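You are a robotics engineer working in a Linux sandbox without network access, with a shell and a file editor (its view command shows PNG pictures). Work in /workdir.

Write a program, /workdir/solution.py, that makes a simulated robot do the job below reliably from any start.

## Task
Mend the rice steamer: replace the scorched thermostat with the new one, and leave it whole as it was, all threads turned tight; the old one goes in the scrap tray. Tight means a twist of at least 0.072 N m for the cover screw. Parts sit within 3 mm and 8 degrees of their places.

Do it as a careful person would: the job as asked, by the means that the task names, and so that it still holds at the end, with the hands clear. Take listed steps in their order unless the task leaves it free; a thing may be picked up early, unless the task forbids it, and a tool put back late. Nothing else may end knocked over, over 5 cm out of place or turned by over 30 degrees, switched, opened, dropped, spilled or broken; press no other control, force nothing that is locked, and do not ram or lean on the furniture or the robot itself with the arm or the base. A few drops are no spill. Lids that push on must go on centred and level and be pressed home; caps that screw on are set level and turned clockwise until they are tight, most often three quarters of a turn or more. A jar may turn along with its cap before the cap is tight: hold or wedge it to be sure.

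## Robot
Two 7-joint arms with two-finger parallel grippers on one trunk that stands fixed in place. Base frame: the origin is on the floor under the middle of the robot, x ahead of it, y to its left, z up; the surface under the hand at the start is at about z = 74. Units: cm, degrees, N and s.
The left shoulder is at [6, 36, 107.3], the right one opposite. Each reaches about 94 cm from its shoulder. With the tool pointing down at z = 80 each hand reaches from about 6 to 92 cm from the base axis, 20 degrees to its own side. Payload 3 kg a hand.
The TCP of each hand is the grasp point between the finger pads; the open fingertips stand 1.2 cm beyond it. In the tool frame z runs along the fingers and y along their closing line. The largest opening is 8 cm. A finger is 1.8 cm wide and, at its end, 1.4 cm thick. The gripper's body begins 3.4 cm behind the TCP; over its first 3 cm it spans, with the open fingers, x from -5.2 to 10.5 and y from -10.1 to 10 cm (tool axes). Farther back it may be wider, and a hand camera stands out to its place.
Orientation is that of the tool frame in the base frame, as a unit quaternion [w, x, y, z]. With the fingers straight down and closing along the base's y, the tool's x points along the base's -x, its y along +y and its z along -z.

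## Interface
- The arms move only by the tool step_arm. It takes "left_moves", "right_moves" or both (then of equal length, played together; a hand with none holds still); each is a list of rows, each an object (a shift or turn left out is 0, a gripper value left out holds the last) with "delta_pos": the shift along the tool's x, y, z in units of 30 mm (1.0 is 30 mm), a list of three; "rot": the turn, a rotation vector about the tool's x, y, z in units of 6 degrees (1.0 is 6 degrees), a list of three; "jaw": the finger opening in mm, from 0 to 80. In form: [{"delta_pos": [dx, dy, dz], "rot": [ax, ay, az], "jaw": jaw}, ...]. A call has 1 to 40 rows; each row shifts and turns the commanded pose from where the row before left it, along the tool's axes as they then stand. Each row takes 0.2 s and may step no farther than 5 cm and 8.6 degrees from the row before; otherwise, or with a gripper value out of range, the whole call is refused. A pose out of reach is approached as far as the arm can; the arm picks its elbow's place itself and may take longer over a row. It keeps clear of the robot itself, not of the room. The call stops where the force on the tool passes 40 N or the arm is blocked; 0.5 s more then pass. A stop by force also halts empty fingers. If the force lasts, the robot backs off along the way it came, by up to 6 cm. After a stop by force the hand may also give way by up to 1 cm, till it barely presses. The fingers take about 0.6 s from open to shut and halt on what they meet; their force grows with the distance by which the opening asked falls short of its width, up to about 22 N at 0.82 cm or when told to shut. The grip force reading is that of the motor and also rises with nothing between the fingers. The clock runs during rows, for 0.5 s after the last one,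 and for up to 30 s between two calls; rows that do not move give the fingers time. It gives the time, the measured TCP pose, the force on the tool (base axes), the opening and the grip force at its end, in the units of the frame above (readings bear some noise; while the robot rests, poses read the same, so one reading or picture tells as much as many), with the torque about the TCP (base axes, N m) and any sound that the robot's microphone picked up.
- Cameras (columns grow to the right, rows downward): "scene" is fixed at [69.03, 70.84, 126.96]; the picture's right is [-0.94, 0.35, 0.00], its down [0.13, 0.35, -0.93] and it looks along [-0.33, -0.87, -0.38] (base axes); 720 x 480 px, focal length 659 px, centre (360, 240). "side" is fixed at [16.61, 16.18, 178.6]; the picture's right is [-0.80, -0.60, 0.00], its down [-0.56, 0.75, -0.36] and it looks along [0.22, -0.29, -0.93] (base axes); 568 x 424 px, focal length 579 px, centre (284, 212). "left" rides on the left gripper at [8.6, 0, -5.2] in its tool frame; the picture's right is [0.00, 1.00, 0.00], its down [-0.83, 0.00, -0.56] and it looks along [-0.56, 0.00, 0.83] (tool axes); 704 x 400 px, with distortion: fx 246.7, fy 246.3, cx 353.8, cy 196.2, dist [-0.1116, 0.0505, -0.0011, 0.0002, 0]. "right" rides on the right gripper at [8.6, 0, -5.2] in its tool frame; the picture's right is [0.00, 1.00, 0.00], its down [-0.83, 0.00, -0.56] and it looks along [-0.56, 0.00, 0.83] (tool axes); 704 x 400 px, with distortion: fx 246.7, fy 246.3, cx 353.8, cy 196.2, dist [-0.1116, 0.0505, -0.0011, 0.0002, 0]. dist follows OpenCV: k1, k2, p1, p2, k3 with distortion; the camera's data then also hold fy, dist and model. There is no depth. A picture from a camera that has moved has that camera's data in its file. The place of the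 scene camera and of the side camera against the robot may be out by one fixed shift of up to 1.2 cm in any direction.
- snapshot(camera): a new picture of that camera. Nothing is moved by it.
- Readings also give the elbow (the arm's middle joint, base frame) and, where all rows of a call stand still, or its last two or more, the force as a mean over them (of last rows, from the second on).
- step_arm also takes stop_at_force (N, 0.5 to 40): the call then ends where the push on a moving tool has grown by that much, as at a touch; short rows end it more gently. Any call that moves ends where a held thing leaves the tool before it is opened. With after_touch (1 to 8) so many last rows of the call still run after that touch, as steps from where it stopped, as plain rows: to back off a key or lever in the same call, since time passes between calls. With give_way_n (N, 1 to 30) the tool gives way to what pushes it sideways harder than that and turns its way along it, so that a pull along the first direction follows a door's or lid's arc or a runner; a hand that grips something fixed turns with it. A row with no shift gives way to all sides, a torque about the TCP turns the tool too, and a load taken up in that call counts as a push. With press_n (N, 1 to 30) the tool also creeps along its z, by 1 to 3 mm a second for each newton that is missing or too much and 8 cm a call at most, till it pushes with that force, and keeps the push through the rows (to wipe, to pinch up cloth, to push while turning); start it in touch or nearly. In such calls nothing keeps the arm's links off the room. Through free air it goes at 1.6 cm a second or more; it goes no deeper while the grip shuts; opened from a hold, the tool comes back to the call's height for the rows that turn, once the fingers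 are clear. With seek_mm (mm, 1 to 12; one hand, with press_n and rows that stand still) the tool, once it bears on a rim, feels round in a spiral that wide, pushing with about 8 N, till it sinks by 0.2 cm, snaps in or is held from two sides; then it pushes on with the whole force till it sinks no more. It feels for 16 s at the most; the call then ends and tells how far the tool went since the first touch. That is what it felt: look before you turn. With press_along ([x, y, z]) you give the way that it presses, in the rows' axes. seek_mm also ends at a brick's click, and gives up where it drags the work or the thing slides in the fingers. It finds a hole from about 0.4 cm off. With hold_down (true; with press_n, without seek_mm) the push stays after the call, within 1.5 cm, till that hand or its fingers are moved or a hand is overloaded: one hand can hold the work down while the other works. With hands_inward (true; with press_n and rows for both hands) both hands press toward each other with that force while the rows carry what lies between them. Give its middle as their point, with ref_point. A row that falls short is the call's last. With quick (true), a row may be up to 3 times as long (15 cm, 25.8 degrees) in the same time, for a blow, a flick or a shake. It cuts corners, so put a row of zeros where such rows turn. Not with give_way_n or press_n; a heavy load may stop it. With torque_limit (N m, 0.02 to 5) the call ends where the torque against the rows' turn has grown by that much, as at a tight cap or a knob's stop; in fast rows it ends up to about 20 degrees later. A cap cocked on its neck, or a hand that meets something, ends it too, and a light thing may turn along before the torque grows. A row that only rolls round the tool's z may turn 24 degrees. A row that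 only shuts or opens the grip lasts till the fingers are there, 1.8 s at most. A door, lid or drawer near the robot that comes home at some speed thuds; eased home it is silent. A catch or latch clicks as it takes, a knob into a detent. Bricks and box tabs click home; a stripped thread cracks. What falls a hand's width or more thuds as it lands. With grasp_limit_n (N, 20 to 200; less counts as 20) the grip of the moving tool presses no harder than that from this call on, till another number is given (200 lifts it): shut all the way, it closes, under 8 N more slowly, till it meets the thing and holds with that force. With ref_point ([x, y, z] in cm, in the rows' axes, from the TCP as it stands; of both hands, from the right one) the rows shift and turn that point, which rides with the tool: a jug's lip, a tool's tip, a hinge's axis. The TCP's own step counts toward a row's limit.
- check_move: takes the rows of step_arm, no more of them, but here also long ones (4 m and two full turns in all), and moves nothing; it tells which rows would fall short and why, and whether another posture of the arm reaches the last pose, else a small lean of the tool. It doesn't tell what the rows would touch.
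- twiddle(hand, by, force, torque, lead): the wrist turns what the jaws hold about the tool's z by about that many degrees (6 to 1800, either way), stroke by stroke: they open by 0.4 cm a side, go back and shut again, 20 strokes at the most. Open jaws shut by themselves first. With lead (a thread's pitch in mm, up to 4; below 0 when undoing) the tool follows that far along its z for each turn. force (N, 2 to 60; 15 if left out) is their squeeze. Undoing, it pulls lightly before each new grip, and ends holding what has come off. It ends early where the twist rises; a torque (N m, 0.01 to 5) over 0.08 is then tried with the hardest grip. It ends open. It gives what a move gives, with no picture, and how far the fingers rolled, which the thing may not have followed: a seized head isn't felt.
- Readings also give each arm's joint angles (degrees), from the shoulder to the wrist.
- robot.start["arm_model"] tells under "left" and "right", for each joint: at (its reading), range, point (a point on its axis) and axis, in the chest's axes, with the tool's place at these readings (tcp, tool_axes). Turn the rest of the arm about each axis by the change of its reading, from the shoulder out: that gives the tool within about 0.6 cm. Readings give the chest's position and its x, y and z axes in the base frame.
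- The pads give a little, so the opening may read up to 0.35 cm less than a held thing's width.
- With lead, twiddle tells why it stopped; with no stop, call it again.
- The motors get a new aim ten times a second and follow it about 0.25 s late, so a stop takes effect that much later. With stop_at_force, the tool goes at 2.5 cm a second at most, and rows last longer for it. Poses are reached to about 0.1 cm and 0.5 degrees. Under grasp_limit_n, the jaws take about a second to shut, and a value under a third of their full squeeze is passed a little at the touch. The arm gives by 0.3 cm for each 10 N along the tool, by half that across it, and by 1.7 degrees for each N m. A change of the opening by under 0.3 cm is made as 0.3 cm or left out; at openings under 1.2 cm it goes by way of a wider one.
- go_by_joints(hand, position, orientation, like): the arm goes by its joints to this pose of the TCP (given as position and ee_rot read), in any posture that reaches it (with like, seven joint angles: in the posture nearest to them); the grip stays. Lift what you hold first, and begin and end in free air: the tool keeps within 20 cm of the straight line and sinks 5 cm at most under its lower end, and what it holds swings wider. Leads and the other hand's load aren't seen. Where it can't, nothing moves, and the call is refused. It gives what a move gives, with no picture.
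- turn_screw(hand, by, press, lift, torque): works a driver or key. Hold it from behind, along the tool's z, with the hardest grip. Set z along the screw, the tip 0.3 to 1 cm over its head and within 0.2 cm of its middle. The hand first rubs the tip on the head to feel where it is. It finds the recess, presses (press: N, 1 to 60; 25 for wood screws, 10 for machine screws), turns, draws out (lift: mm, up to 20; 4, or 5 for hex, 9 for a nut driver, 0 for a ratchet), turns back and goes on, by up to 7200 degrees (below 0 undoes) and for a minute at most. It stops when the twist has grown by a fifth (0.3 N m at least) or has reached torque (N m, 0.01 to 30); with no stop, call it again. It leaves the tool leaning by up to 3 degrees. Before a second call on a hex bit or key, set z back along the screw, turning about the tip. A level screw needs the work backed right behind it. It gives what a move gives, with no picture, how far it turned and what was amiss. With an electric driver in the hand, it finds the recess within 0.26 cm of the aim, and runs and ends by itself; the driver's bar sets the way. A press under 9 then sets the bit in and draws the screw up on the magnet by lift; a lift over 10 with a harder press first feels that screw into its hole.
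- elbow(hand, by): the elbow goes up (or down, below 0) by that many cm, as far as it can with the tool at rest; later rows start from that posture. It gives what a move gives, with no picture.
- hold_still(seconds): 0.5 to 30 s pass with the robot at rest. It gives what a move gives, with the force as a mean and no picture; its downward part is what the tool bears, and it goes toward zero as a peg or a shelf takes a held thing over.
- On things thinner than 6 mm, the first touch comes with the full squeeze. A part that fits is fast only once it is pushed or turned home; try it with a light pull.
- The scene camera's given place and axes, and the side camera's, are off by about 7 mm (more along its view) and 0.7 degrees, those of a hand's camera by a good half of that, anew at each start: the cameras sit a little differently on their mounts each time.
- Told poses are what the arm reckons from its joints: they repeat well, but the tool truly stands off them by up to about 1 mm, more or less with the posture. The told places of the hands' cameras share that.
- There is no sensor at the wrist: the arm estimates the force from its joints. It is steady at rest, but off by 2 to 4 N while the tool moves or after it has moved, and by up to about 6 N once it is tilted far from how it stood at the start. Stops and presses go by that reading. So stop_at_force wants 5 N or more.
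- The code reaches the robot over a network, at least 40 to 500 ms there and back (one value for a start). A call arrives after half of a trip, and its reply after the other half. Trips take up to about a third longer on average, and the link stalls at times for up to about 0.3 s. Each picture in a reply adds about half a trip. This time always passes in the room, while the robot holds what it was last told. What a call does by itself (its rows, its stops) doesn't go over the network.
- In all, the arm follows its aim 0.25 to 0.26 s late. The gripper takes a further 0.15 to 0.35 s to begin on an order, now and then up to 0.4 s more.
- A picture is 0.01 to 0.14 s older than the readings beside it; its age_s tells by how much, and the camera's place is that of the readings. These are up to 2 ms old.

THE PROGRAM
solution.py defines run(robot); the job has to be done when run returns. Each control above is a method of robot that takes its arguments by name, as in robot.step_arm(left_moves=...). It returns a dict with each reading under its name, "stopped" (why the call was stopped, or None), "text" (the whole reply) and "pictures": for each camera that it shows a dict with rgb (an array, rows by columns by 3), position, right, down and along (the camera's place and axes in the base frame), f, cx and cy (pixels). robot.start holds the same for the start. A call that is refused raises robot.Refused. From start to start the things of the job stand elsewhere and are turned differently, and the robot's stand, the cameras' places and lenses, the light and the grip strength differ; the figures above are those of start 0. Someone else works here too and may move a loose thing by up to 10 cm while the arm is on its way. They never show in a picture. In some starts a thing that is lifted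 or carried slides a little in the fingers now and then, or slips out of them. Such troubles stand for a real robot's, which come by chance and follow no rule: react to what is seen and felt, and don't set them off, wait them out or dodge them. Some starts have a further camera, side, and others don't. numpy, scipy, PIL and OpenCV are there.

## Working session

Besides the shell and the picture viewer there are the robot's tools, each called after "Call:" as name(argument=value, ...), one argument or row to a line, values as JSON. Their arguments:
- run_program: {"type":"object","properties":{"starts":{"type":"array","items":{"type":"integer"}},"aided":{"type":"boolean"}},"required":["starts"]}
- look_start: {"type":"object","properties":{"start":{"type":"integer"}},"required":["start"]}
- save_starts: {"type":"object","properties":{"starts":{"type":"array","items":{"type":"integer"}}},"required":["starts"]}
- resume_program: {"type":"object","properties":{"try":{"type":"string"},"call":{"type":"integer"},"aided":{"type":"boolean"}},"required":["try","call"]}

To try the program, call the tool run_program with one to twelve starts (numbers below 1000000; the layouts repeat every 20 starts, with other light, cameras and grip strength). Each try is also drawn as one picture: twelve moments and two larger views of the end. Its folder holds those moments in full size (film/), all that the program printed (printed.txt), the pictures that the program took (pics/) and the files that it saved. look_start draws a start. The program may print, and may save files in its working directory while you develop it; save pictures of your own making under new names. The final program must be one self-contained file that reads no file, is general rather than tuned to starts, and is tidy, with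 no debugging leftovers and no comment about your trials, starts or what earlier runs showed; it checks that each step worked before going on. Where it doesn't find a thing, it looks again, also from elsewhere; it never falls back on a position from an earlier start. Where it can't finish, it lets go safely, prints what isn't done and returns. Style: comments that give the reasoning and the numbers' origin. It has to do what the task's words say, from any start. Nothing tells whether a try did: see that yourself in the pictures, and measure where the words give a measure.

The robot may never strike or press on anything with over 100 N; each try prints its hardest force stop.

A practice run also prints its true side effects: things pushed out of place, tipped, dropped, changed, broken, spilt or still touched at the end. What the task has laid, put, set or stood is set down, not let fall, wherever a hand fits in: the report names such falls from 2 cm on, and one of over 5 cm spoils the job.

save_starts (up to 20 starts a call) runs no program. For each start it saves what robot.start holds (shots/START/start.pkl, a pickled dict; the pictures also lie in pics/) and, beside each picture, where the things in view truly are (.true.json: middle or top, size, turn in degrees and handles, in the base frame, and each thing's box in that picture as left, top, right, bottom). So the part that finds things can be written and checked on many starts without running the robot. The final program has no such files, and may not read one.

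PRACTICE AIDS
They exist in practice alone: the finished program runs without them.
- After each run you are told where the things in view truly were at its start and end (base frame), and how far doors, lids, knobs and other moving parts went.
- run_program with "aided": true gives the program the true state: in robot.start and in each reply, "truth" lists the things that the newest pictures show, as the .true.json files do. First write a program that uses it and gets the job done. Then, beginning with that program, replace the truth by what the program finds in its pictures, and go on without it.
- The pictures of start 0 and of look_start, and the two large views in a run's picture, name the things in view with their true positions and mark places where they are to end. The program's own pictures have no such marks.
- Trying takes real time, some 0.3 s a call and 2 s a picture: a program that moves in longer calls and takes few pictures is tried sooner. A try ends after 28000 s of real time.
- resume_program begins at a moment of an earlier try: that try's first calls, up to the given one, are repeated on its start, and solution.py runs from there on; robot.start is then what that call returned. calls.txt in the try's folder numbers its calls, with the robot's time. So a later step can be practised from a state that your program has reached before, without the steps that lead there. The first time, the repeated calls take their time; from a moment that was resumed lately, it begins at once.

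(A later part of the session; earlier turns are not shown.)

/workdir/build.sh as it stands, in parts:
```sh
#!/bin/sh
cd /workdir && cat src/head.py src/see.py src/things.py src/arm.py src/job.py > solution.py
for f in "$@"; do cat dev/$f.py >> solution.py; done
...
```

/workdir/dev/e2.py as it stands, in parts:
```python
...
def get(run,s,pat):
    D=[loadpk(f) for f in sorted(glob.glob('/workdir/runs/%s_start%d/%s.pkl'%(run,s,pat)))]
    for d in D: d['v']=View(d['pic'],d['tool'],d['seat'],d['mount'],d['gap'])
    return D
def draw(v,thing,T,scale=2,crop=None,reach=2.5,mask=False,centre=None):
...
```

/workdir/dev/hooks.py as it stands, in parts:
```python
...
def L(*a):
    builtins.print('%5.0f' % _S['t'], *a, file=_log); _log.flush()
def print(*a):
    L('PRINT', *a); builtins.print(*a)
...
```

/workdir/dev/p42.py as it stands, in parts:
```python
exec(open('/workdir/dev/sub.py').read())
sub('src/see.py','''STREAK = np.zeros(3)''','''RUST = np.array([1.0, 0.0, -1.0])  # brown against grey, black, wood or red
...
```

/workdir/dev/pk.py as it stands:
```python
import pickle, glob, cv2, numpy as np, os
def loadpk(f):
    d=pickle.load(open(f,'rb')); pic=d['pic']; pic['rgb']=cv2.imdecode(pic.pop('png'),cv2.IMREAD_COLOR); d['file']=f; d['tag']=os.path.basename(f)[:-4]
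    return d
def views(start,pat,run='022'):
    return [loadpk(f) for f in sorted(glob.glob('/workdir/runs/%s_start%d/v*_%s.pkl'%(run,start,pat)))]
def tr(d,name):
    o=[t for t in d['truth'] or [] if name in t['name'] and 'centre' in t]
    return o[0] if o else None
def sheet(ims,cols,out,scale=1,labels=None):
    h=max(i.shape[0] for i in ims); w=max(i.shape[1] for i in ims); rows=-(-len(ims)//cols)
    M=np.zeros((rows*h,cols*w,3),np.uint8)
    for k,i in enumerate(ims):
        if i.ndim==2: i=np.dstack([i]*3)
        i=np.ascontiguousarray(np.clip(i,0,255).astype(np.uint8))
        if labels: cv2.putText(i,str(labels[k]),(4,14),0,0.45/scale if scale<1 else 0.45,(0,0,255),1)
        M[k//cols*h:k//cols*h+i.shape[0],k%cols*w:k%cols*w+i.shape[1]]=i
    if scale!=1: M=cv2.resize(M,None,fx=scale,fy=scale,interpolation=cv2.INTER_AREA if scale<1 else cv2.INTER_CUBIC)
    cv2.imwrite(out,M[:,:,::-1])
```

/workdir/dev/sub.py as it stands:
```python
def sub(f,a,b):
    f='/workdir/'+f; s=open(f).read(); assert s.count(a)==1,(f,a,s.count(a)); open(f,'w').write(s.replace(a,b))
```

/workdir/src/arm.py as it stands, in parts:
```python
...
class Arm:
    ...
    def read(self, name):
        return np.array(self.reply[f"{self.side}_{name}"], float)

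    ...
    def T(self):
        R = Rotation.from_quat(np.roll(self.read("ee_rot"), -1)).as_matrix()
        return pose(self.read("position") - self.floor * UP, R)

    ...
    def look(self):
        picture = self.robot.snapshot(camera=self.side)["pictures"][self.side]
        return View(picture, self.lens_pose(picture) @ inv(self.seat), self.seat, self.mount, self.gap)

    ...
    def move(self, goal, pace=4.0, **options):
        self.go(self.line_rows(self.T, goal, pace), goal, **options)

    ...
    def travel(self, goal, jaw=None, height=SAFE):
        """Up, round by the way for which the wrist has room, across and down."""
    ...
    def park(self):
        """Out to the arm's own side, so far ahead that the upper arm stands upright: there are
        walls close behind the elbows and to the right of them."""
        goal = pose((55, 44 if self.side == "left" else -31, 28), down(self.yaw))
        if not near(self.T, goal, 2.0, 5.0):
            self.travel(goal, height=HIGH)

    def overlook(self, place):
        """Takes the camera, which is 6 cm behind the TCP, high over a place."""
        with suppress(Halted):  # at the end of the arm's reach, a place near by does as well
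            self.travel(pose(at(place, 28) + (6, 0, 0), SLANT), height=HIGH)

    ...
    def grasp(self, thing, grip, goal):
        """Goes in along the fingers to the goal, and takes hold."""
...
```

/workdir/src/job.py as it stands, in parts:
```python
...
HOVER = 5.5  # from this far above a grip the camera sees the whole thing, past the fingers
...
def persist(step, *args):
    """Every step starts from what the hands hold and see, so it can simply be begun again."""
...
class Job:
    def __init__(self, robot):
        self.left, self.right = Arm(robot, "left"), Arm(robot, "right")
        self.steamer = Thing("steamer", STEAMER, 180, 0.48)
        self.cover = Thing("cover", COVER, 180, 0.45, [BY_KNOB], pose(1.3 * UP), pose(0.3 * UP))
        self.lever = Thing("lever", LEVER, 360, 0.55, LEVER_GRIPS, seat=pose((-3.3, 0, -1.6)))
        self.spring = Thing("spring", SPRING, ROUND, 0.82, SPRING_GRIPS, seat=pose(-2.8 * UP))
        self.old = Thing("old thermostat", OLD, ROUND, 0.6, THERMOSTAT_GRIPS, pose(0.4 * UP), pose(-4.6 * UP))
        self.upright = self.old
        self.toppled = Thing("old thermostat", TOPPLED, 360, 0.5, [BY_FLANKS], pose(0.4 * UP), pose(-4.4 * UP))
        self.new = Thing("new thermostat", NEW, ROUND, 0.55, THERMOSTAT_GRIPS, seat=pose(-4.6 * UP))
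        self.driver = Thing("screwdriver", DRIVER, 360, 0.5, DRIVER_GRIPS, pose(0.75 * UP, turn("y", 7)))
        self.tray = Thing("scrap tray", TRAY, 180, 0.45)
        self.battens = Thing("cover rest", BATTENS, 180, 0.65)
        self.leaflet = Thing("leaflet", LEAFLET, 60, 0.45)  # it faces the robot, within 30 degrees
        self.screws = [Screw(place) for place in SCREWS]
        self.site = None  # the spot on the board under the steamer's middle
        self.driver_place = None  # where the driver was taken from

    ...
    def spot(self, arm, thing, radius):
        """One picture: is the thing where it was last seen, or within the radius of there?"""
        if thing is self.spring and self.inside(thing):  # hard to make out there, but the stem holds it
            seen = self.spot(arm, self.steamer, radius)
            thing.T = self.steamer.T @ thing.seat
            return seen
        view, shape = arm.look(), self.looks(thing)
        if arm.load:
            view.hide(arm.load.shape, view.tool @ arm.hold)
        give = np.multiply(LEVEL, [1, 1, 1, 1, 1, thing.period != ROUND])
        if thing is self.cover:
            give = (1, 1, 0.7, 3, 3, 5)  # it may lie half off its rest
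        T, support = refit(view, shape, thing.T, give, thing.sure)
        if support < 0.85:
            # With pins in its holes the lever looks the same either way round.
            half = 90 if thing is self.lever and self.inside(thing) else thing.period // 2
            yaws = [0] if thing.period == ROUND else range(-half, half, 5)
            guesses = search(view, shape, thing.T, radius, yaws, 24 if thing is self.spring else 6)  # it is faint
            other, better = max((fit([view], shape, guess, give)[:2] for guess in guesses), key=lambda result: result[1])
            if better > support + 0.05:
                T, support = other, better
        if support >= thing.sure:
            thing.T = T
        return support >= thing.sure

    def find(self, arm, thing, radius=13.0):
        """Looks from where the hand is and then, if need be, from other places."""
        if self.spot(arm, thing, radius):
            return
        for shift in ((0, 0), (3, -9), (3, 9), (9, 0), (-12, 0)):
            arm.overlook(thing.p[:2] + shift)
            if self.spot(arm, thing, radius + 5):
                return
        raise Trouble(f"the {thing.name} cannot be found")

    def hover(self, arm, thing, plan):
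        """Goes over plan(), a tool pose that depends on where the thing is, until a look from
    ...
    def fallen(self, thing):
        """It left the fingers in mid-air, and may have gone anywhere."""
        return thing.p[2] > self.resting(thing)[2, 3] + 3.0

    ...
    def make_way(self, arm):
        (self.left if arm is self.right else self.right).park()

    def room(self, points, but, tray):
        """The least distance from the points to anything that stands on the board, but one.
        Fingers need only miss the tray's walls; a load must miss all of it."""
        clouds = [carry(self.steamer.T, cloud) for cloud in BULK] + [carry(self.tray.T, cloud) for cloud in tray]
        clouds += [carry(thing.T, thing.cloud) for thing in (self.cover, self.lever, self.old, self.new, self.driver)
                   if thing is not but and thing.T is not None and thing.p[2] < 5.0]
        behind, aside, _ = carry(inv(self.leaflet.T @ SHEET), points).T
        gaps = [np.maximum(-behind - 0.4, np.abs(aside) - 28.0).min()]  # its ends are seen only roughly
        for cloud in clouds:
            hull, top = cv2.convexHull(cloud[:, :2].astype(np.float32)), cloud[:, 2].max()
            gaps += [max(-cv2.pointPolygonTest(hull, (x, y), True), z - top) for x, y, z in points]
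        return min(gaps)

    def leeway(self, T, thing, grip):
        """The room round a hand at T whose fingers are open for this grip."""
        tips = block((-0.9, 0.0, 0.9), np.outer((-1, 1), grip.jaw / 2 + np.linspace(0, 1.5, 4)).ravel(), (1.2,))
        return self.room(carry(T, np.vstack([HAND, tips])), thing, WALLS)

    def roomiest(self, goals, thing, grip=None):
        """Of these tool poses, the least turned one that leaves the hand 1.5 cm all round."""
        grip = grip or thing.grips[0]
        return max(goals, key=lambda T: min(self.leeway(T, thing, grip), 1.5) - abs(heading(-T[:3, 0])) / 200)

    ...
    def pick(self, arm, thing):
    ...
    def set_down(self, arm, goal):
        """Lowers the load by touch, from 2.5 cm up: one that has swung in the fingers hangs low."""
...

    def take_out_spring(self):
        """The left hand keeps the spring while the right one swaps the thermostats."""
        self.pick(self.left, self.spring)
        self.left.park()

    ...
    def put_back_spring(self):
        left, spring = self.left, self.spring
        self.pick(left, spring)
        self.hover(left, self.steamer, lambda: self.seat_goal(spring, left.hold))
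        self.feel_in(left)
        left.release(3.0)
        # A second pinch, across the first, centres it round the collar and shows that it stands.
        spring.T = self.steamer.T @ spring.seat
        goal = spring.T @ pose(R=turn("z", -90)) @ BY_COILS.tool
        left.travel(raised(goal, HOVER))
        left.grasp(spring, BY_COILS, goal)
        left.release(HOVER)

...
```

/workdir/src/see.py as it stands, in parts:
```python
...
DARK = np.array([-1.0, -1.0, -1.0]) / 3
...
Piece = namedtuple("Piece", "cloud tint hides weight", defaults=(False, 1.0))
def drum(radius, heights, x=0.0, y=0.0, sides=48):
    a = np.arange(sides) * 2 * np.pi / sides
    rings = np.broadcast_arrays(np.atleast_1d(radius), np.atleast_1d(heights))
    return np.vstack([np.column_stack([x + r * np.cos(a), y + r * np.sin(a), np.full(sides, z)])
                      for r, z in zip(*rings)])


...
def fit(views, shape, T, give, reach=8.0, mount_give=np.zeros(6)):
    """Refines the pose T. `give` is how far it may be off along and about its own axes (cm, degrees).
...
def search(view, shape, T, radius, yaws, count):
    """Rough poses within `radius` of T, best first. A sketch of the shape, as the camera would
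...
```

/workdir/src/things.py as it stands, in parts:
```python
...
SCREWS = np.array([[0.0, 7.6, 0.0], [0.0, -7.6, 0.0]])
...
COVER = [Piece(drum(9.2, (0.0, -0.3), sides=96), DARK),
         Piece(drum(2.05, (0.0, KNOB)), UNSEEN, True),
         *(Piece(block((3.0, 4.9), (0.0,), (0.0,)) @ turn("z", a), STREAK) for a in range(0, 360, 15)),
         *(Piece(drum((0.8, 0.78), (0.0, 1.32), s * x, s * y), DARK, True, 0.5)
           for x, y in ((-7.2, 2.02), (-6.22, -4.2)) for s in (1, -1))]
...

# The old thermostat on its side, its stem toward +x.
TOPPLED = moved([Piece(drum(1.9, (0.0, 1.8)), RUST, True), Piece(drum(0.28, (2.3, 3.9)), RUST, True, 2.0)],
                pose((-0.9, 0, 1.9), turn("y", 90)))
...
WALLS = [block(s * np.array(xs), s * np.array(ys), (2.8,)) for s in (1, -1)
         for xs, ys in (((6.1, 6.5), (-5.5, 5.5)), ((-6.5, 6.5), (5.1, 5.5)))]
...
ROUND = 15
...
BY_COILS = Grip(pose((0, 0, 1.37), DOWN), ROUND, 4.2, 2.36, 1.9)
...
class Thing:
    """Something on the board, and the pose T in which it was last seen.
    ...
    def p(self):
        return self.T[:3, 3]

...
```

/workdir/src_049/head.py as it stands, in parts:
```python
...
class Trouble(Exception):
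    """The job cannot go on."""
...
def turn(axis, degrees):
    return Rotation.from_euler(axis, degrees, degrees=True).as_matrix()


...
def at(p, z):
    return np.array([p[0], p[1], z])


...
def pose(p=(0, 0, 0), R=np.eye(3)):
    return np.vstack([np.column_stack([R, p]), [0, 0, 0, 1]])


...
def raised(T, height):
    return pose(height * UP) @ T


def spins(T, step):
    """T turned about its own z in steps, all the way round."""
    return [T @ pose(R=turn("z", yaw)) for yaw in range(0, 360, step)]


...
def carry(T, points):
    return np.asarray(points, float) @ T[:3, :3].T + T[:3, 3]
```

Call:
run_program(
  starts=[184,185,186,187,188,189,190,191,192,193,194,195],
)

```text
start 184: the program ran to its end; ended at 1432 s after 776 calls; force stops 0; side effects: none; picture: runs/055_start184/film.png
truly, at the start (base frame, cm): new thermostat middle [69.1, -6.9, 77.1], turned 45.0 degrees; rice steamer bottom cover middle [57.8, 13.5, 90.7], turned -90.0 degrees; cover screw middle [57.8, 21.1, 89.9], turned -90.0 degrees; cover screw middle [57.8, 5.9, 89.9], turned -90.0 degrees; scrap top [47.8, -12.0, 75.6], turned -90.0 degrees; rice steamer leaflet middle [84.0, -11.9, 87.3], turned -92.0 degrees; upturned rice steamer middle [56.7, 13.5, 82.9], turned -90.0 degrees; scrap tray middle [47.8, -12.0, 76.6], turned -90.0 degrees; rice steamer job board middle [54.8, 13.5, 75.1], turned -90.0 degrees
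truly, at the end (base frame, cm): new thermostat middle [57.9, 13.5, 87.1], turned 45.0 degrees; rice steamer bottom cover middle [57.9, 13.4, 90.7], turned -90.0 degrees; cover screw middle [57.9, 21.0, 89.9], turned -51.0 degrees; cover screw middle [57.9, 5.8, 89.9], turned 158.0 degrees; scorched thermostat middle [48.0, -12.0, 77.5], turned -91.0 degrees; scrap top [47.8, -12.0, 75.6], turned -90.0 degrees; scrap tray middle [47.8, -12.0, 76.6], turned -90.0 degrees; upturned rice steamer middle [56.9, 13.4, 82.9], turned -90.0 degrees; rice steamer leaflet middle [84.0, -11.9, 87.3], turned -92.0 degrees; rice steamer job board middle [54.8, 13.5, 75.1], turned -90.0 degrees
Trying again: the lever slipped out of the fingers.
Trying again: the lever first had to be moved into the open.
The steamer is mended.

start 185: the program ran to its end; ended at 1186 s after 689 calls; force stops 2, the hardest at 40 N; side effects: none; picture: runs/055_start185/film.png
truly, at the start (base frame, cm): new thermostat middle [59.2, -11.9, 77.1], turned -19.0 degrees; rice steamer bottom cover middle [52.8, 8.5, 90.7], turned -90.0 degrees; scrap top [42.8, -17.0, 75.6], turned -90.0 degrees; scrap tray middle [42.8, -17.0, 76.6], turned -90.0 degrees; upturned rice steamer middle [51.7, 8.5, 82.9], turned -90.0 degrees; stubby screwdriver middle [36.8, 0.0, 76.8], turned -90.0 degrees; rice steamer job board middle [49.8, 8.5, 75.1], turned -90.0 degrees; rice steamer leaflet middle [85.7, -18.5, 87.3], turned -82.0 degrees
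truly, at the end (base frame, cm): new thermostat middle [52.9, 8.5, 87.1], turned -4.0 degrees; rice steamer bottom cover middle [52.9, 8.5, 90.7], turned -91.0 degrees; cover screw middle [52.9, 16.1, 89.9], turned -106.0 degrees; cover screw middle [52.9, 0.9, 89.9], turned -109.0 degrees; scorched thermostat middle [43.1, -16.8, 77.5], turned -90.0 degrees; scrap top [42.8, -17.0, 75.6], turned -90.0 degrees; scrap tray middle [42.8, -17.0, 76.6], turned -90.0 degrees; rice steamer leaflet middle [85.7, -18.5, 87.3], turned -82.0 degrees; upturned rice steamer middle [51.9, 8.5, 82.9], turned -90.0 degrees
The steamer is mended.

start 186: the program ran to its end; ended at 1607 s after 773 calls; force stops 0; side effects: none; picture: runs/055_start186/film.png
truly, at the start (base frame, cm): new thermostat middle [69.5, -6.5, 77.1], turned -108.0 degrees; rice steamer bottom cover middle [57.8, 13.5, 90.7], turned -90.0 degrees; cover screw middle [57.8, 21.1, 89.9], turned -90.0 degrees; cover screw middle [57.8, 5.9, 89.9], turned -90.0 degrees; scrap top [47.8, -12.0, 75.6], turned -90.0 degrees; scrap tray middle [47.8, -12.0, 76.6], turned -90.0 degrees; upturned rice steamer middle [56.7, 13.5, 82.9], turned -90.0 degrees; stubby screwdriver middle [41.8, 5.0, 76.8], turned -90.0 degrees; rice steamer job board middle [54.8, 13.5, 75.1], turned -90.0 degrees
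truly, at the end (base frame, cm): new thermostat middle [58.1, 13.2, 87.1], turned -109.0 degrees; rice steamer bottom cover middle [58.1, 13.2, 90.7], turned -91.0 degrees; cover screw middle [58.2, 20.8, 89.9], turned 159.0 degrees; cover screw middle [58.1, 5.6, 89.9], turned -113.0 degrees; scorched thermostat middle [48.1, -12.0, 77.5], turned -89.0 degrees; scrap top [47.8, -12.0, 75.6], turned -90.0 degrees; scrap tray middle [47.8, -12.0, 76.6], turned -90.0 degrees; upturned rice steamer middle [57.1, 13.3, 82.9], turned -90.0 degrees; rice steamer job board middle [54.9, 13.5, 75.1], turned -90.0 degrees; rice steamer leaflet middle [89.0, -15.5, 87.3], turned -99.0 degrees
The steamer is mended.

start 187: the program ran to its end; ended at 1600 s after 898 calls; force stops 0; side effects: none; picture: runs/055_start187/film.png
truly, at the start (base frame, cm): new thermostat middle [68.7, -3.4, 77.1], turned -47.0 degrees; rice steamer bottom cover middle [57.8, 13.5, 90.7], turned -90.0 degrees; cover screw middle [57.8, 21.1, 89.9], turned -90.0 degrees; cover screw middle [57.8, 5.9, 89.9], turned -90.0 degrees; scrap top [53.1, -10.9, 75.6], turned 82.0 degrees; upturned rice steamer middle [56.7, 13.5, 82.9], turned -90.0 degrees; rice steamer job board middle [54.8, 13.5, 75.1], turned -90.0 degrees; stubby screwdriver middle [41.8, 5.0, 76.8], turned -90.0 degrees; scrap tray middle [53.1, -10.9, 76.6], turned 82.0 degrees; rice steamer leaflet middle [89.1, -14.5, 87.3], turned -88.0 degrees
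truly, at the end (base frame, cm): new thermostat middle [57.9, 13.3, 87.1], turned -47.0 degrees; rice steamer bottom cover middle [57.9, 13.3, 90.7], turned -90.0 degrees; cover screw middle [57.9, 20.9, 89.9], turned 77.0 degrees; cover screw middle [57.9, 5.7, 89.9], turned 67.0 degrees; scorched thermostat middle [53.4, -10.9, 77.5], turned -84.0 degrees; scrap top [53.1, -10.9, 75.6], turned 82.0 degrees; scrap tray middle [53.1, -10.9, 76.6], turned 82.0 degrees; upturned rice steamer middle [56.9, 13.3, 82.9], turned -90.0 degrees; rice steamer job board middle [54.8, 13.5, 75.1], turned -90.0 degrees; rice steamer leaflet middle [89.1, -14.5, 87.3], turned -88.0 degrees
Trying again: the cover does not come free.
The steamer is mended.

start 188: the program ran to its end; ended at 1784 s after 1032 calls; force stops 0; side effects: none; picture: runs/055_start188/film.png
truly, at the start (base frame, cm): new thermostat middle [59.1, -5.9, 77.1], turned 124.0 degrees; rice steamer bottom cover middle [52.8, 13.5, 90.7], turned -90.0 degrees; cover screw middle [52.8, 21.1, 89.9], turned -90.0 degrees; cover screw middle [52.8, 5.9, 89.9], turned -90.0 degrees; scrap top [42.8, -12.0, 75.6], turned -90.0 degrees; upturned rice steamer middle [51.7, 13.5, 82.9], turned -90.0 degrees; rice steamer job board middle [49.8, 13.5, 75.1], turned -90.0 degrees; rice steamer leaflet middle [85.0, -13.8, 87.3], turned -90.0 degrees; scrap tray middle [42.8, -12.0, 76.6], turned -90.0 degrees; stubby screwdriver middle [36.8, 5.0, 76.8], turned -90.0 degrees
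truly, at the end (base frame, cm): new thermostat middle [52.9, 13.4, 87.1], turned 146.0 degrees; rice steamer bottom cover middle [52.9, 13.5, 90.7], turned -90.0 degrees; cover screw middle [52.9, 21.0, 89.9], turned -90.0 degrees; cover screw middle [52.9, 5.8, 89.9], turned -108.0 degrees; scorched thermostat middle [43.0, -12.1, 77.5], turned -95.0 degrees; scrap top [42.8, -12.0, 75.6], turned -90.0 degrees; scrap tray middle [42.8, -12.0, 76.6], turned -90.0 degrees; upturned rice steamer middle [51.9, 13.4, 82.9], turned -90.0 degrees; rice steamer leaflet middle [85.0, -13.8, 87.3], turned -90.0 degrees; rice steamer job board middle [49.8, 13.5, 75.1], turned -90.0 degrees
Trying again: the cover does not come free.
Trying again: the old thermostat slipped out of the fingers.
Trying again: the new thermostat slipped out of the fingers.
Trying again: the new thermostat slipped out of the fingers.
The steamer is mended.

start 189: the program ran to its end; ended at 618 s after 354 calls; force stops 0; side effects: none; picture: runs/055_start189/film.png
truly, at the start (base frame, cm): new thermostat middle [58.8, -5.0, 77.1], turned 168.0 degrees; rice steamer bottom cover middle [47.8, 13.5, 90.7], turned -90.0 degrees; cover screw middle [47.8, 21.1, 89.9], turned -90.0 degrees; cover screw middle [47.8, 5.9, 89.9], turned -90.0 degrees; scrap top [37.8, -12.0, 75.6], turned -90.0 degrees; scrap tray middle [37.8, -12.0, 76.6], turned -90.0 degrees; rice steamer leaflet middle [79.3, -10.0, 87.3], turned -105.0 degrees; upturned rice steamer middle [46.7, 13.5, 82.9], turned -90.0 degrees; stubby screwdriver middle [31.8, 5.0, 76.8], turned -90.0 degrees; rice steamer job board middle [44.8, 13.5, 75.1], turned -90.0 degrees
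truly, at the end (base frame, cm): new thermostat middle [58.8, -5.0, 77.1], turned 168.0 degrees; thermostat spring middle [54.2, 40.4, 77.1], turned -39.0 degrees; switch lever middle [50.8, -18.4, 75.8], turned -90.0 degrees; rice steamer bottom cover middle [50.4, 37.1, 77.1], turned -90.0 degrees; cover screw middle [50.3, 44.7, 76.3], turned 73.0 degrees; scorched thermostat middle [47.9, 13.6, 87.1], turned -90.0 degrees; scrap top [37.8, -12.0, 75.6], turned -90.0 degrees; scrap tray middle [37.8, -12.0, 76.6], turned -90.0 degrees; rice steamer leaflet middle [79.3, -10.0, 87.3], turned -105.0 degrees; upturned rice steamer middle [46.9, 13.5, 82.9], turned -90.0 degrees; rice steamer job board middle [44.8, 13.5, 75.1], turned -90.0 degrees
Trying again: the spring slipped out of the fingers.
Stopped: the spring cannot be found. Not done: take out the spring; put the old thermostat in the tray; seat the new thermostat; put back the spring; put back the lever; put back the cover; tighten the first screw; tighten the second screw; put back the screwdriver.

start 190: the program ran to its end; ended at 1292 s after 700 calls; force stops 1, the hardest at 40 N; side effects: none; picture: runs/055_start190/film.png
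truly, at the start (base frame, cm): new thermostat middle [52.2, -8.7, 77.1], turned 78.0 degrees; rice steamer bottom cover middle [47.8, 8.5, 90.7], turned -90.0 degrees; cover screw middle [47.8, 16.1, 89.9], turned -90.0 degrees; cover screw middle [47.8, 0.9, 89.9], turned -90.0 degrees; scrap top [37.8, -17.0, 75.6], turned -90.0 degrees; rice steamer leaflet middle [76.1, -14.0, 87.3], turned -96.0 degrees; scrap tray middle [37.8, -17.0, 76.6], turned -90.0 degrees; upturned rice steamer middle [46.7, 8.5, 82.9], turned -90.0 degrees
truly, at the end (base frame, cm): new thermostat middle [48.0, 8.4, 87.1], turned 106.0 degrees; rice steamer bottom cover middle [48.0, 8.4, 90.7], turned -91.0 degrees; cover screw middle [48.1, 16.0, 89.9], turned -112.0 degrees; cover screw middle [48.0, 0.8, 89.9], turned 165.0 degrees; scorched thermostat middle [38.0, -16.9, 77.5], turned -91.0 degrees; scrap top [37.8, -17.0, 75.6], turned -90.0 degrees; rice steamer leaflet middle [76.1, -14.0, 87.3], turned -96.0 degrees; scrap tray middle [37.8, -17.0, 76.6], turned -90.0 degrees; upturned rice steamer middle [47.0, 8.4, 82.9], turned -90.0 degrees
The steamer is mended.

start 191: the program ran to its end; ended at 1363 s after 771 calls; force stops 0; side effects: none; picture: runs/055_start191/film.png
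truly, at the start (base frame, cm): new thermostat middle [58.7, -13.2, 77.1], turned 16.0 degrees; rice steamer bottom cover middle [52.8, 3.5, 90.7], turned -90.0 degrees; cover screw middle [52.8, 11.1, 89.9], turned -90.0 degrees; cover screw middle [52.8, -4.1, 89.9], turned -90.0 degrees; scrap top [42.8, -22.0, 75.6], turned -90.0 degrees; upturned rice steamer middle [51.7, 3.5, 82.9], turned -90.0 degrees; rice steamer leaflet middle [80.0, -25.6, 87.3], turned -86.0 degrees; scrap tray middle [42.8, -22.0, 76.6], turned -90.0 degrees; rice steamer job board middle [49.8, 3.5, 75.1], turned -90.0 degrees; stubby screwdriver middle [36.8, -5.0, 76.8], turned -90.0 degrees
truly, at the end (base frame, cm): new thermostat middle [52.9, 3.3, 87.1], turned -60.0 degrees; rice steamer bottom cover middle [52.9, 3.3, 90.7], turned -90.0 degrees; cover screw middle [52.9, 10.9, 89.9], turned 148.0 degrees; cover screw middle [52.9, -4.3, 89.9], turned 142.0 degrees; scorched thermostat middle [43.0, -22.0, 77.5], turned -97.0 degrees; scrap top [42.8, -22.0, 75.6], turned -90.0 degrees; scrap tray middle [42.8, -22.0, 76.6], turned -90.0 degrees; rice steamer leaflet middle [80.0, -25.6, 87.3], turned -86.0 degrees; upturned rice steamer middle [51.9, 3.3, 82.9], turned -90.0 degrees; stubby screwdriver middle [36.8, -4.9, 76.8], turned -90.0 degrees
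The steamer is mended.

start 192: the program ran to its end; ended at 1270 s after 791 calls; force stops 0; side effects: none; picture: runs/055_start192/film.png
truly, at the start (base frame, cm): new thermostat middle [66.1, -15.6, 77.1], turned -145.0 degrees; rice steamer bottom cover middle [57.8, 3.5, 90.7], turned -90.0 degrees; cover screw middle [57.8, 11.1, 89.9], turned -90.0 degrees; cover screw middle [57.8, -4.1, 89.9], turned -90.0 degrees; scrap top [47.8, -22.0, 75.6], turned -90.0 degrees; upturned rice steamer middle [56.7, 3.5, 82.9], turned -90.0 degrees; scrap tray middle [47.8, -22.0, 76.6], turned -90.0 degrees; rice steamer job board middle [54.8, 3.5, 75.1], turned -90.0 degrees; stubby screwdriver middle [41.8, -5.0, 76.8], turned -90.0 degrees; rice steamer leaflet middle [85.3, -24.3, 87.3], turned -95.0 degrees
truly, at the end (base frame, cm): rice steamer bottom cover middle [58.0, 3.3, 90.7], turned -90.0 degrees; cover screw middle [58.0, 10.9, 89.9], turned 156.0 degrees; cover screw middle [58.0, -4.3, 89.9], turned -126.0 degrees; scorched thermostat middle [48.0, -22.0, 77.5], turned -89.0 degrees; scrap top [47.8, -22.0, 75.6], turned -90.0 degrees; scrap tray middle [47.8, -22.0, 76.6], turned -90.0 degrees; rice steamer leaflet middle [85.3, -24.3, 87.3], turned -95.0 degrees; stubby screwdriver middle [41.8, -5.0, 76.8], turned -90.0 degrees; upturned rice steamer middle [57.0, 3.3, 82.9], turned -90.0 degrees; rice steamer job board middle [54.9, 3.5, 75.1], turned -90.0 degrees
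The steamer is mended.

start 193: the program ran to its end; ended at 1288 s after 698 calls; force stops 0; side effects: none; picture: runs/055_start193/film.png
truly, at the start (base frame, cm): new thermostat middle [62.9, -12.9, 77.1], turned 127.0 degrees; rice steamer bottom cover middle [57.8, 8.5, 90.7], turned -90.0 degrees; cover screw middle [57.8, 16.1, 89.9], turned -90.0 degrees; cover screw middle [57.8, 0.9, 89.9], turned -90.0 degrees; scrap top [47.8, -17.0, 75.6], turned -90.0 degrees; scrap tray middle [47.8, -17.0, 76.6], turned -90.0 degrees; upturned rice steamer middle [56.7, 8.5, 82.9], turned -90.0 degrees
truly, at the end (base frame, cm): new thermostat middle [58.0, 8.4, 87.1], turned 142.0 degrees; rice steamer bottom cover middle [58.1, 8.4, 90.7], turned -90.0 degrees; cover screw middle [58.1, 16.0, 89.9], turned 162.0 degrees; cover screw middle [58.0, 0.8, 89.9], turned 154.0 degrees; scorched thermostat middle [48.0, -16.9, 77.5], turned -90.0 degrees; scrap top [47.8, -17.0, 75.6], turned -90.0 degrees; scrap tray middle [47.8, -17.0, 76.6], turned -90.0 degrees; rice steamer leaflet middle [87.0, -20.2, 87.3], turned -83.0 degrees; upturned rice steamer middle [57.0, 8.4, 82.9], turned -90.0 degrees; stubby screwdriver middle [42.0, 0.1, 76.8], turned -90.0 degrees
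The steamer is mended.

start 194: the program ran to its end; ended at 1458 s after 698 calls; force stops 0; side effects: none; picture: runs/055_start194/film.png
truly, at the start (base frame, cm): new thermostat middle [65.8, -10.8, 77.1], turned -66.0 degrees; rice steamer bottom cover middle [57.8, 8.5, 90.7], turned -90.0 degrees; cover screw middle [57.8, 16.1, 89.9], turned -90.0 degrees; cover screw middle [57.8, 0.9, 89.9], turned -90.0 degrees; scrap top [53.3, -15.5, 75.6], turned -177.0 degrees; scrap tray middle [53.3, -15.5, 76.6], turned -177.0 degrees; upturned rice steamer middle [56.7, 8.5, 82.9], turned -90.0 degrees; stubby screwdriver middle [41.8, 0.0, 76.8], turned -90.0 degrees; rice steamer job board middle [54.8, 8.5, 75.1], turned -90.0 degrees; rice steamer leaflet middle [88.2, -13.9, 87.3], turned -85.0 degrees
truly, at the end (base frame, cm): new thermostat middle [58.2, 8.2, 87.1], turned -52.0 degrees; rice steamer bottom cover middle [58.2, 8.2, 90.7], turned -90.0 degrees; cover screw middle [58.2, 15.8, 89.9], turned -121.0 degrees; cover screw middle [58.1, 0.6, 89.9], turned -121.0 degrees; scorched thermostat middle [53.4, -15.6, 77.5], turned -132.0 degrees; scrap top [53.3, -15.5, 75.6], turned -177.0 degrees; scrap tray middle [53.3, -15.5, 76.6], turned -177.0 degrees; rice steamer leaflet middle [88.2, -13.9, 87.3], turned -85.0 degrees; upturned rice steamer middle [57.1, 8.2, 82.9], turned -90.0 degrees; stubby screwdriver middle [41.9, 0.2, 76.8], turned -89.0 degrees
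The steamer is mended.

start 195: the program ran to its end; ended at 1405 s after 706 calls; force stops 0; side effects: none; picture: runs/055_start195/film.png
truly, at the start (base frame, cm): new thermostat middle [58.7, -15.7, 77.1], turned -111.0 degrees; rice steamer bottom cover middle [52.8, 3.5, 90.7], turned -90.0 degrees; cover screw middle [52.8, 11.1, 89.9], turned -90.0 degrees; cover screw middle [52.8, -4.1, 89.9], turned -90.0 degrees; scrap top [42.8, -22.0, 75.6], turned -90.0 degrees; upturned rice steamer middle [51.7, 3.5, 82.9], turned -90.0 degrees; scrap tray middle [42.8, -22.0, 76.6], turned -90.0 degrees; rice steamer job board middle [49.8, 3.5, 75.1], turned -90.0 degrees; stubby screwdriver middle [36.8, -5.0, 76.8], turned -90.0 degrees
truly, at the end (base frame, cm): new thermostat middle [53.1, 3.4, 87.1], turned -96.0 degrees; rice steamer bottom cover middle [53.1, 3.3, 90.7], turned -90.0 degrees; cover screw middle [53.1, 10.9, 89.9], turned -121.0 degrees; cover screw middle [53.0, -4.3, 89.9], turned -150.0 degrees; scorched thermostat middle [43.1, -21.9, 77.5], turned -90.0 degrees; scrap top [42.8, -22.0, 75.6], turned -90.0 degrees; scrap tray middle [42.8, -22.0, 76.6], turned -90.0 degrees; rice steamer leaflet middle [84.9, -25.2, 87.3], turned -102.0 degrees; upturned rice steamer middle [52.0, 3.3, 82.9], turned -90.0 degrees; stubby screwdriver middle [37.1, -4.7, 76.8], turned -91.0 degrees
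The steamer is mended.
```

```bash
cd /workdir && cat > dev/t1.py <<'EOF'
exec(open('/workdir/dev/e2.py').read())
ims=[];lab=[]
for run,s,pat,c in (('055',189,'v*take-out-spring_spot',(54.2,40.4,1.9)),('049',176,'v*put-back-spring_spot',None)):
    D=get(run,s,pat)[-6:]
    for d in D:
        if c is None: c=np.array(tr(d,'spring')['centre'])-(0,0,75.2); print(c)
        ims.append(draw(d['v'],None,pose(c),scale=4,crop=(80,80),centre=np.array(c))); lab.append(d['tag'][:4]+' %s'%d['tool'][:3,3].round())
sheet(ims,4,'pics/o1.png',labels=lab)
EOF
python3 dev/t1.py; grep -B6 -A12 "slipped" runs/055_start189/log.txt | cut -c1-170
```

```text
[53.7 24.3  2.1]
  586     l grasp/close/jaws n2 [47.92 13.64 13.12] y-0.1 F [-1.2 -0.4  1.6] Tz 0.11 gap 2.38 J[18  7 10] J7 29.5 E[ 17  31 138]    
  587     l lift/grasp/close n1 [47.92 13.64 13.12] y-0.1 F [-1.2 -0.4  1.6] Tz 0.11 gap 2.38 J[18  7 10] J7 29.5 E[ 17  31 138]    
  588     l take_out_spring/pick/lift n5 [47.97 13.59 13.95] y-0.1 F [ 0.6 -2.2 -1.1] Tz -0.04 gap 2.38 J[18  6 10] J7 29.2 E[ 16  31 138]    
  590     l pick/lift/move n5 [47.94 13.68 16.16] y-0.1 F [-0.3  0.9  0.5] Tz -0.09 gap 2.38 J[18  3 10] J7 28.4 E[ 15  32 138]    
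  592     l take_out_spring/park/travel n6 [47.9  13.73 26.95] y-0.1 F [-1.5  0.7 -0.1] Tz -0.03 gap 2.38 J[18 -9 10] J7 26.3 E[  8  34 140]    
  594     l park/travel/move n10 [55.01 43.88 27.97] y-0.3 F [-1.1 -0.1 -0.7] Tz 0.0 gap 1.88 J[  2  -6 -10] J7 -8.6 E[ 11  37 140]   STOP in row 9 the held thing left th
  594 PRINT Trying again: the spring slipped out of the fingers.
  595     l take_out_spring/pick/jaws n2 [55.   43.82 27.96] y-0.3 F [-0.4  0.4 -0.7] Tz -0.03 gap 4.19 J[  2  -6 -10] J7 -8.5 E[ 11  37 140]    
  595    LOOK v052_l_take-out-spring_spot drift 0.024
  595   MISS spring [55.   43.87  0.  ] y-0.3 l0.0 moved 0.00 [0.2, 0.2, 0.14, 0.2, 0.28, 0.31, 0.17, 0.28, 0.23, 0.19, 0.3, 0.16, 0.19, 0.33, 0.21, 0.21, 0.32, 0.2, 0.16
  597     l find/overlook/travel n4 [55.   43.82 27.97] y0.2 F [-0.9  0.8  0. ] Tz -0.04 gap 4.19 J[  2  -6 -10] J7 -8.0 E[ 11  37 140]    
  599     l overlook/travel/move n6 [61.04 43.89 28.01] y-0.1 F [-0.2  2.3  1.3] Tz 0.14 gap 4.19 J[  2  19 -10] J7 -8.6 E[ 24  37 135]    
  599    LOOK v053_l_take-out-spring_spot drift 0.036
  599   MISS spring [55.   43.87  0.  ] y-0.3 l0.0 moved 0.00 [0.24, 0.24, 0.24, 0.24, 0.18, 0.52, 0.55, 0.3, 0.21, 0.34, 0.3, 0.26, 0.32, 0.24, 0.28, 0.28, 0.29, 0.24, 0
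  601     l find/overlook/travel n4 [61.01 43.9  28.01] y-0.2 F [-0.5  1.8  1.1] Tz 0.11 gap 4.19 J[  2  19 -10] J7 -8.5 E[ 24  37 135]    
  603     l overlook/travel/move n5 [64.05 34.82 27.95] y0.1 F [-1.   0.2  1.1] Tz 0.1 gap 4.19 J[ 6 24 -6] J7 -0.4 E[ 26  35 133]    
  603    LOOK v054_l_take-out-spring_spot drift 0.041
  603   MISS spring [55.   43.87  0.  ] y-0.3 l0.0 moved 0.00 [0.17, 0.22, 0.16, 0.21, 0.24, 0.62, 0.55, 0.19, 0.18, 0.27, 0.28, 0.2, 0.28, 0.2, 0.34, 0.24, 0.32, 0.21, 0
  604     l find/overlook/travel n4 [64.04 34.85 27.95] y0.2 F [-1.   0.2  1. ] Tz 0.09 gap 4.19 J[ 6 24 -6] J7 -0.4 E[ 26  35 133]    
```

View /workdir/pics/o1.png

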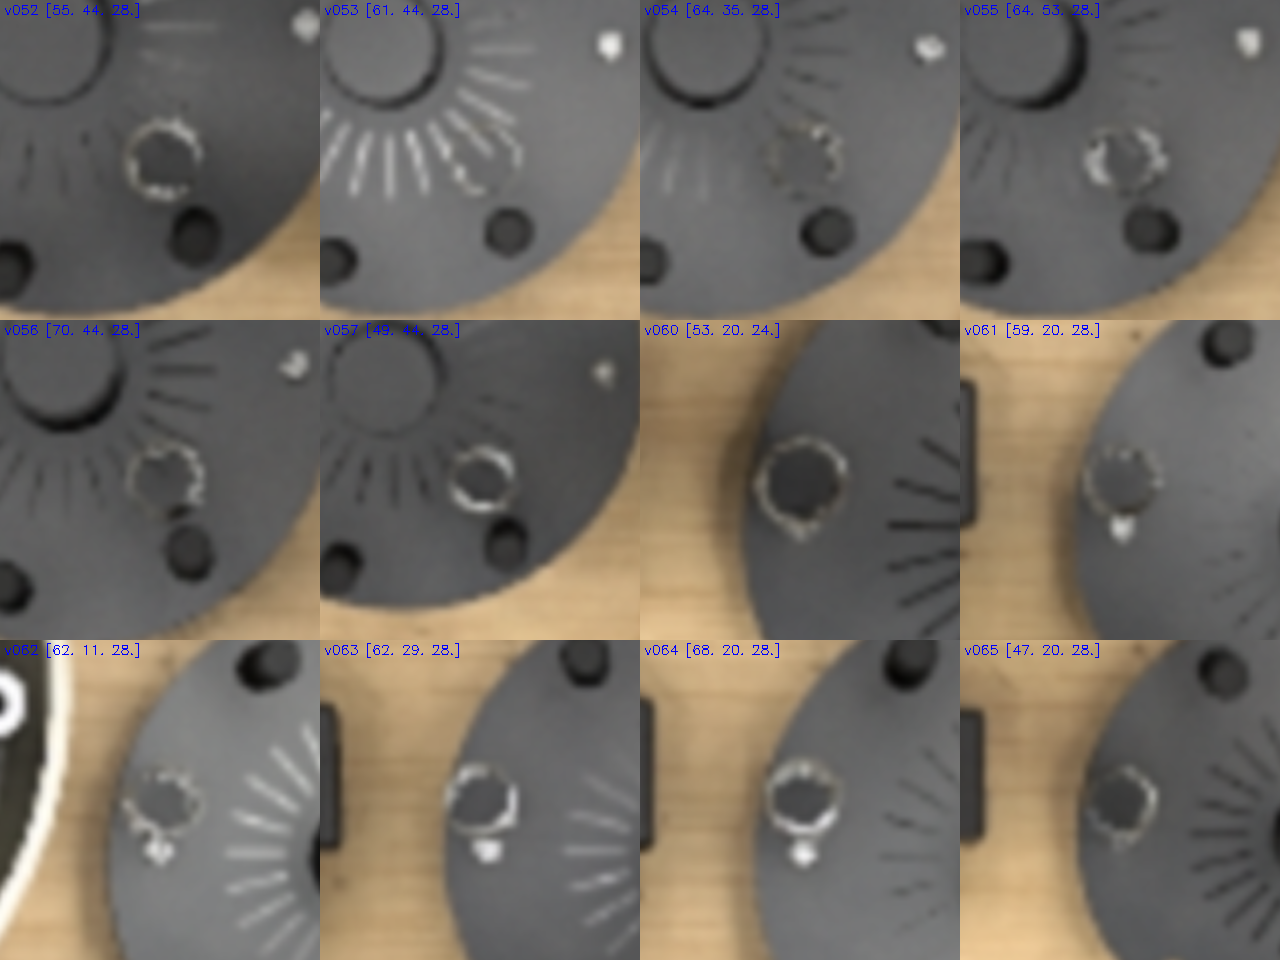

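```bash
cd /workdir && cat > dev/t_stray.py <<'EOF'
exec(open('/workdir/dev/e2.py').read())
W=np.array([1.0,0.3,-0.3]); W2=np.array([2,0.7,-1.7]); B=-DARK
def ring(t,w=1.0,r=1.2,ri=0.9): return [Piece(drum(r,(0.05,1.15)),t),Piece(drum(ri,0.6),-t,False,w)]
V={'outB':ring(B)[:1],'ringB':ring(B),'ringW':ring(W),'ringW2':ring(W2),'outW2':ring(W2)[:1],'ring2B':ring(2*B),'ringW3':ring(1.5*W2)}
S=[]
for run,s,pat,c in (('055',189,'v*take-out-spring_spot',(54.2,40.4,1.9)),('049',176,'v*put-back-spring_spot',(53.7,24.3,2.1))):
    S+=[(d,np.array(c)) for d in get(run,s,pat)[-6:]]
for k,sh in V.items():
    o=[];f=[]
    for d,c in S:
        v=d['v']; C=d['things']['cover']
        R=[fit([v],sh,g,(1,1,0,0,0,0))[:2] for g in search(v,sh,pose(C[:3,3]),8.5,[0],24)]
        o.append(max([q for T,q in R if norm((T[:3,3]-c)[:2])<0.6] or [0])); f.append(max([q for T,q in R if norm((T[:3,3]-c)[:2])>=0.6] or [0]))
    print(k,'\n true',np.array(o),'\n fals',np.array(f))
EOF
python3 dev/t_stray.py
```

```text
outB 
 true [0.86 0.   0.   0.68 0.   0.87 0.   0.   0.   0.   0.   0.  ] 
 fals [0.48 0.58 0.4  0.42 0.39 0.49 0.37 0.47 0.46 0.47 0.51 0.42]
ringB 
 true [0.89 0.47 0.38 0.67 0.65 0.89 0.78 0.   0.51 0.81 0.68 0.81] 
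 fals [0.45 0.53 0.44 0.41 0.4  0.45 0.44 0.45 0.43 0.43 0.45 0.52]
ringW 
 true [0.89 0.5  0.44 0.66 0.71 0.9  0.86 0.   0.   0.74 0.7  0.  ] 
 fals [0.44 0.53 0.39 0.41 0.38 0.45 0.44 0.45 0.43 0.43 0.45 0.54]
ringW2 
 true [0.9  0.53 0.61 0.73 0.76 0.9  0.97 0.   0.   0.   0.   0.  ] 
 fals [0.43 0.46 0.38 0.41 0.38 0.46 0.44 0.46 0.45 0.43 0.46 0.53]
outW2 
 true [0.88 0.5  0.56 0.79 0.74 0.89 0.   0.   0.   0.   0.   0.  ] 
 fals [0.49 0.57 0.38 0.42 0.39 0.51 0.41 0.48 0.48 0.47 0.52 0.43]
ring2B 
 true [0.9  0.52 0.6  0.75 0.72 0.9  0.83 0.   0.63 0.9  0.75 0.92] 
 fals [0.51 0.58 0.46 0.44 0.43 0.49 0.5  0.53 0.5  0.54 0.53 0.66]
ringW3 
 true [0.92 0.59 0.75 0.8  0.8  0.9  0.98 0.   0.   0.   0.   0.  ] 
 fals [0.43 0.53 0.46 0.42 0.41 0.52 0.48 0.49 0.48 0.47 0.5  0.51]
```

```bash
cd /workdir && python3 - <<'EOF'
s=open('dev/t_stray.py').read()
import re
s=re.sub(r"V=\{.*\}\n","V={'a':ring(np.array([1.5,0.8,-0.3])),'b':ring(np.array([2,1,-1.])),'c':ring(np.array([2,1,-1.]),1,1.25,0.85),'d':ring(np.array([2.5,1,-1.5])),'e':ring(np.array([1.5,0.8,-0.3]),1,1.25,0.85)}\n",s)
s=s.replace("R=[fit([v],sh,g,(1,1,0,0,0,0))[:2] for g in search(v,sh,pose(C[:3,3]),8.5,[0],24)]","R=[fit([v],sh,g,(1,1,0,0,0,0))[:2] for g in search(v,sh,pose(C[:3,3]),8.5,[0],24)]; ex.append(fit([v],sh,pose(at(c,C[2,3])),(1,1,0,0,0,0))[1])").replace("o=[];f=[]","o=[];f=[];ex=[]").replace("print(k,","print(k,'\\n exact',np.array(ex),")
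open('dev/t_stray.py','w').write(s)
EOF
python3 dev/t_stray.py
```

```text
a 
 exact [0.9  0.56 0.67 0.77 0.74 0.9  0.87 0.45 0.65 0.85 0.75 0.92] 
 true [0.9  0.57 0.67 0.77 0.74 0.9  0.9  0.   0.   0.85 0.78 0.  ] 
 fals [0.46 0.58 0.46 0.44 0.43 0.51 0.5  0.53 0.5  0.54 0.53 0.51]
b 
 exact [0.91 0.58 0.69 0.75 0.75 0.9  0.91 0.47 0.69 0.81 0.75 0.89] 
 true [0.91 0.58 0.69 0.75 0.75 0.9  0.94 0.   0.   0.   0.   0.  ] 
 fals [0.43 0.58 0.46 0.44 0.45 0.5  0.5  0.51 0.52 0.54 0.53 0.79]
c 
 exact [0.81 0.56 0.62 0.73 0.66 0.84 0.75 0.41 0.6  0.72 0.77 0.85] 
 true [0.78 0.57 0.62 0.73 0.66 0.84 0.77 0.   0.   0.   0.77 0.  ] 
 fals [0.47 0.58 0.49 0.49 0.42 0.56 0.53 0.46 0.5  0.45 0.49 0.59]
d 
 exact [0.89 0.59 0.72 0.77 0.76 0.9  0.94 0.48 0.7  0.79 0.75 0.88] 
 true [0.92 0.59 0.72 0.77 0.76 0.9  0.94 0.   0.   0.   0.   0.  ] 
 fals [0.43 0.58 0.47 0.44 0.44 0.5  0.5  0.53 0.51 0.49 0.53 0.79]
e 
 exact [0.78 0.57 0.57 0.72 0.67 0.84 0.73 0.44 0.59 0.73 0.81 0.84] 
 true [0.75 0.56 0.57 0.72 0.67 0.84 0.73 0.   0.   0.76 0.78 0.  ] 
 fals [0.47 0.58 0.47 0.46 0.41 0.56 0.53 0.45 0.5  0.42 0.49 0.53]
```

```bash
cd /workdir && python3 - <<'EOF'
exec(open('/workdir/dev/sub.py').read())
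sub('src/things.py','''# The old thermostat on its side, its stem toward +x.
''','''# After a fall: the spring on the dark cover, where it shows as a bright ring, and the old
# thermostat on its side, its stem toward +x.
STRAY = [Piece(drum(1.2, (0.05, 1.15)), -2 * DARK), Piece(drum(0.9, 0.6), 2 * DARK)]
''')
sub('src/job.py','''        self.old = Thing(''','''        self.stray = Thing("spring", STRAY, ROUND, 0.7, [BY_COILS], self.cover.rest)
        self.old = Thing(''')
sub('src/job.py','''            guesses = search(view, shape, thing.T, radius, yaws, 24 if thing is self.spring else 6)  # it is faint
''','''            faint = thing in (self.spring, self.stray)
            guesses = search(view, shape, thing.T, radius, yaws, 24 if faint else 6)
''')
sub('src/job.py','''    def find(self, arm, thing, radius=13.0):
        """Looks from where the hand is and then, if need be, from other places."""
        if self.spot(arm, thing, radius):
            return
        for shift in ((0, 0), (3, -9), (3, 9), (9, 0), (-12, 0)):
            arm.overlook(thing.p[:2] + shift)
            if self.spot(arm, thing, radius + 5):
                return
        raise Trouble(f"the {thing.name} cannot be found")
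''','''    def seek(self, arm, thing, radius):
        """Looks from above the thing's last place and from all round it, till it is seen."""
        for shift in ((0, 0), (3, -9), (3, 9), (9, 0), (-12, 0)):
            arm.overlook(thing.p[:2] + shift)
            if self.spot(arm, thing, radius):
                return True
        return False

    def find(self, arm, thing, radius=13.0):
        """Looks from where the hand is and then, if need be, from other places."""
        if not self.spot(arm, thing, radius) and not self.seek(arm, thing, radius + 5):
            raise Trouble(f"the {thing.name} cannot be found")
''')
sub('src/job.py','''        clouds += [carry(thing.T, thing.cloud) for thing in (self.cover, self.lever, self.old, self.new, self.driver)
                   if thing is not but and thing.T is not None and thing.p[2] < 5.0]
''','''        if but is self.stray:  # it lies on the cover, between the knob and the feet
            clouds += [carry(self.cover.T, piece.cloud) for piece in COVER if piece.hides]
            but = self.cover
        clouds += [carry(thing.T, thing.cloud) for thing in (self.cover, self.lever, self.old, self.new, self.driver)
                   if thing is not but and thing.T is not None and thing.p[2] < 5.0]
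''')
sub('src/job.py','''    def take_out_spring(self):
        """The left hand keeps the spring while the right one swaps the thermostats."""
        self.pick(self.left, self.spring)
''','''    def pick_spring(self):
        """The spring is carried over the cover, so after a fall it is looked for there first."""
        left, spring, stray = self.left, self.spring, self.stray
        if not left.load and self.fallen(spring):
            self.make_way(left)
            stray.T = pose(self.cover.p)
            if self.seek(left, stray, 8.5):
                self.pick(left, stray)
                left.load = spring
        self.pick(left, spring)

    def take_out_spring(self):
        """The left hand keeps the spring while the right one swaps the thermostats."""
        self.pick_spring()
''')
sub('src/job.py','''        self.pick(left, spring)
        self.hover(left, self.steamer''','''        self.pick_spring()
        self.hover(left, self.steamer''')
EOF
cat > dev/x12.py <<'EOF'

_tos = Job.take_out_spring
_done = []
def take_out_spring(self):
    _tos(self)
    if _done: return
    _done.append(1); l = self.left
    rng = np.random.default_rng(int(abs(l.mount[0]) * 1e5))
    for k in range(4):
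        while True:
            if k < 3:
                r, a = rng.uniform(3.4, 7.8), rng.uniform(0, 360); who = self.stray
                T = pose(at(self.cover.p + r * turn('z', a)[:, 0], 1.3))
                if min(norm((T[:3, 3] - carry(self.cover.T, s))[:2]) for s in SCREWS) < 1.9: continue
            else:
                who = self.spring; T = pose(self.site + (rng.uniform(-17, -8), rng.uniform(14, 27), 0))
            if self.room(carry(T, self.spring.cloud), who, WALLS) < 0.1: continue
            goal = self.roomiest([A @ inv(l.hold) for A in spins(T, 15)], who)
            if self.leeway(goal, who, BY_COILS) > 0.3: break
        L('PLACE', k, T[:3, 3]); self.set_down(l, goal); l.park()
        self.spring.T = pose(at(T[:2, 3] + rng.uniform(-4, 4, 2), 22))
        try: persist(self.pick_spring)
        except Trouble as e:
            print('FAILED', k, e); who.T = T; l.travel(raised(goal, HOVER), 4.2); l.look(); l.grasp(who, BY_COILS, goal); l.load = self.spring; l.move(raised(goal, 4))
    l.park()
Job.take_out_spring = take_out_spring
EOF
./build.sh hooks x12
```

```text
1400 solution.py
```

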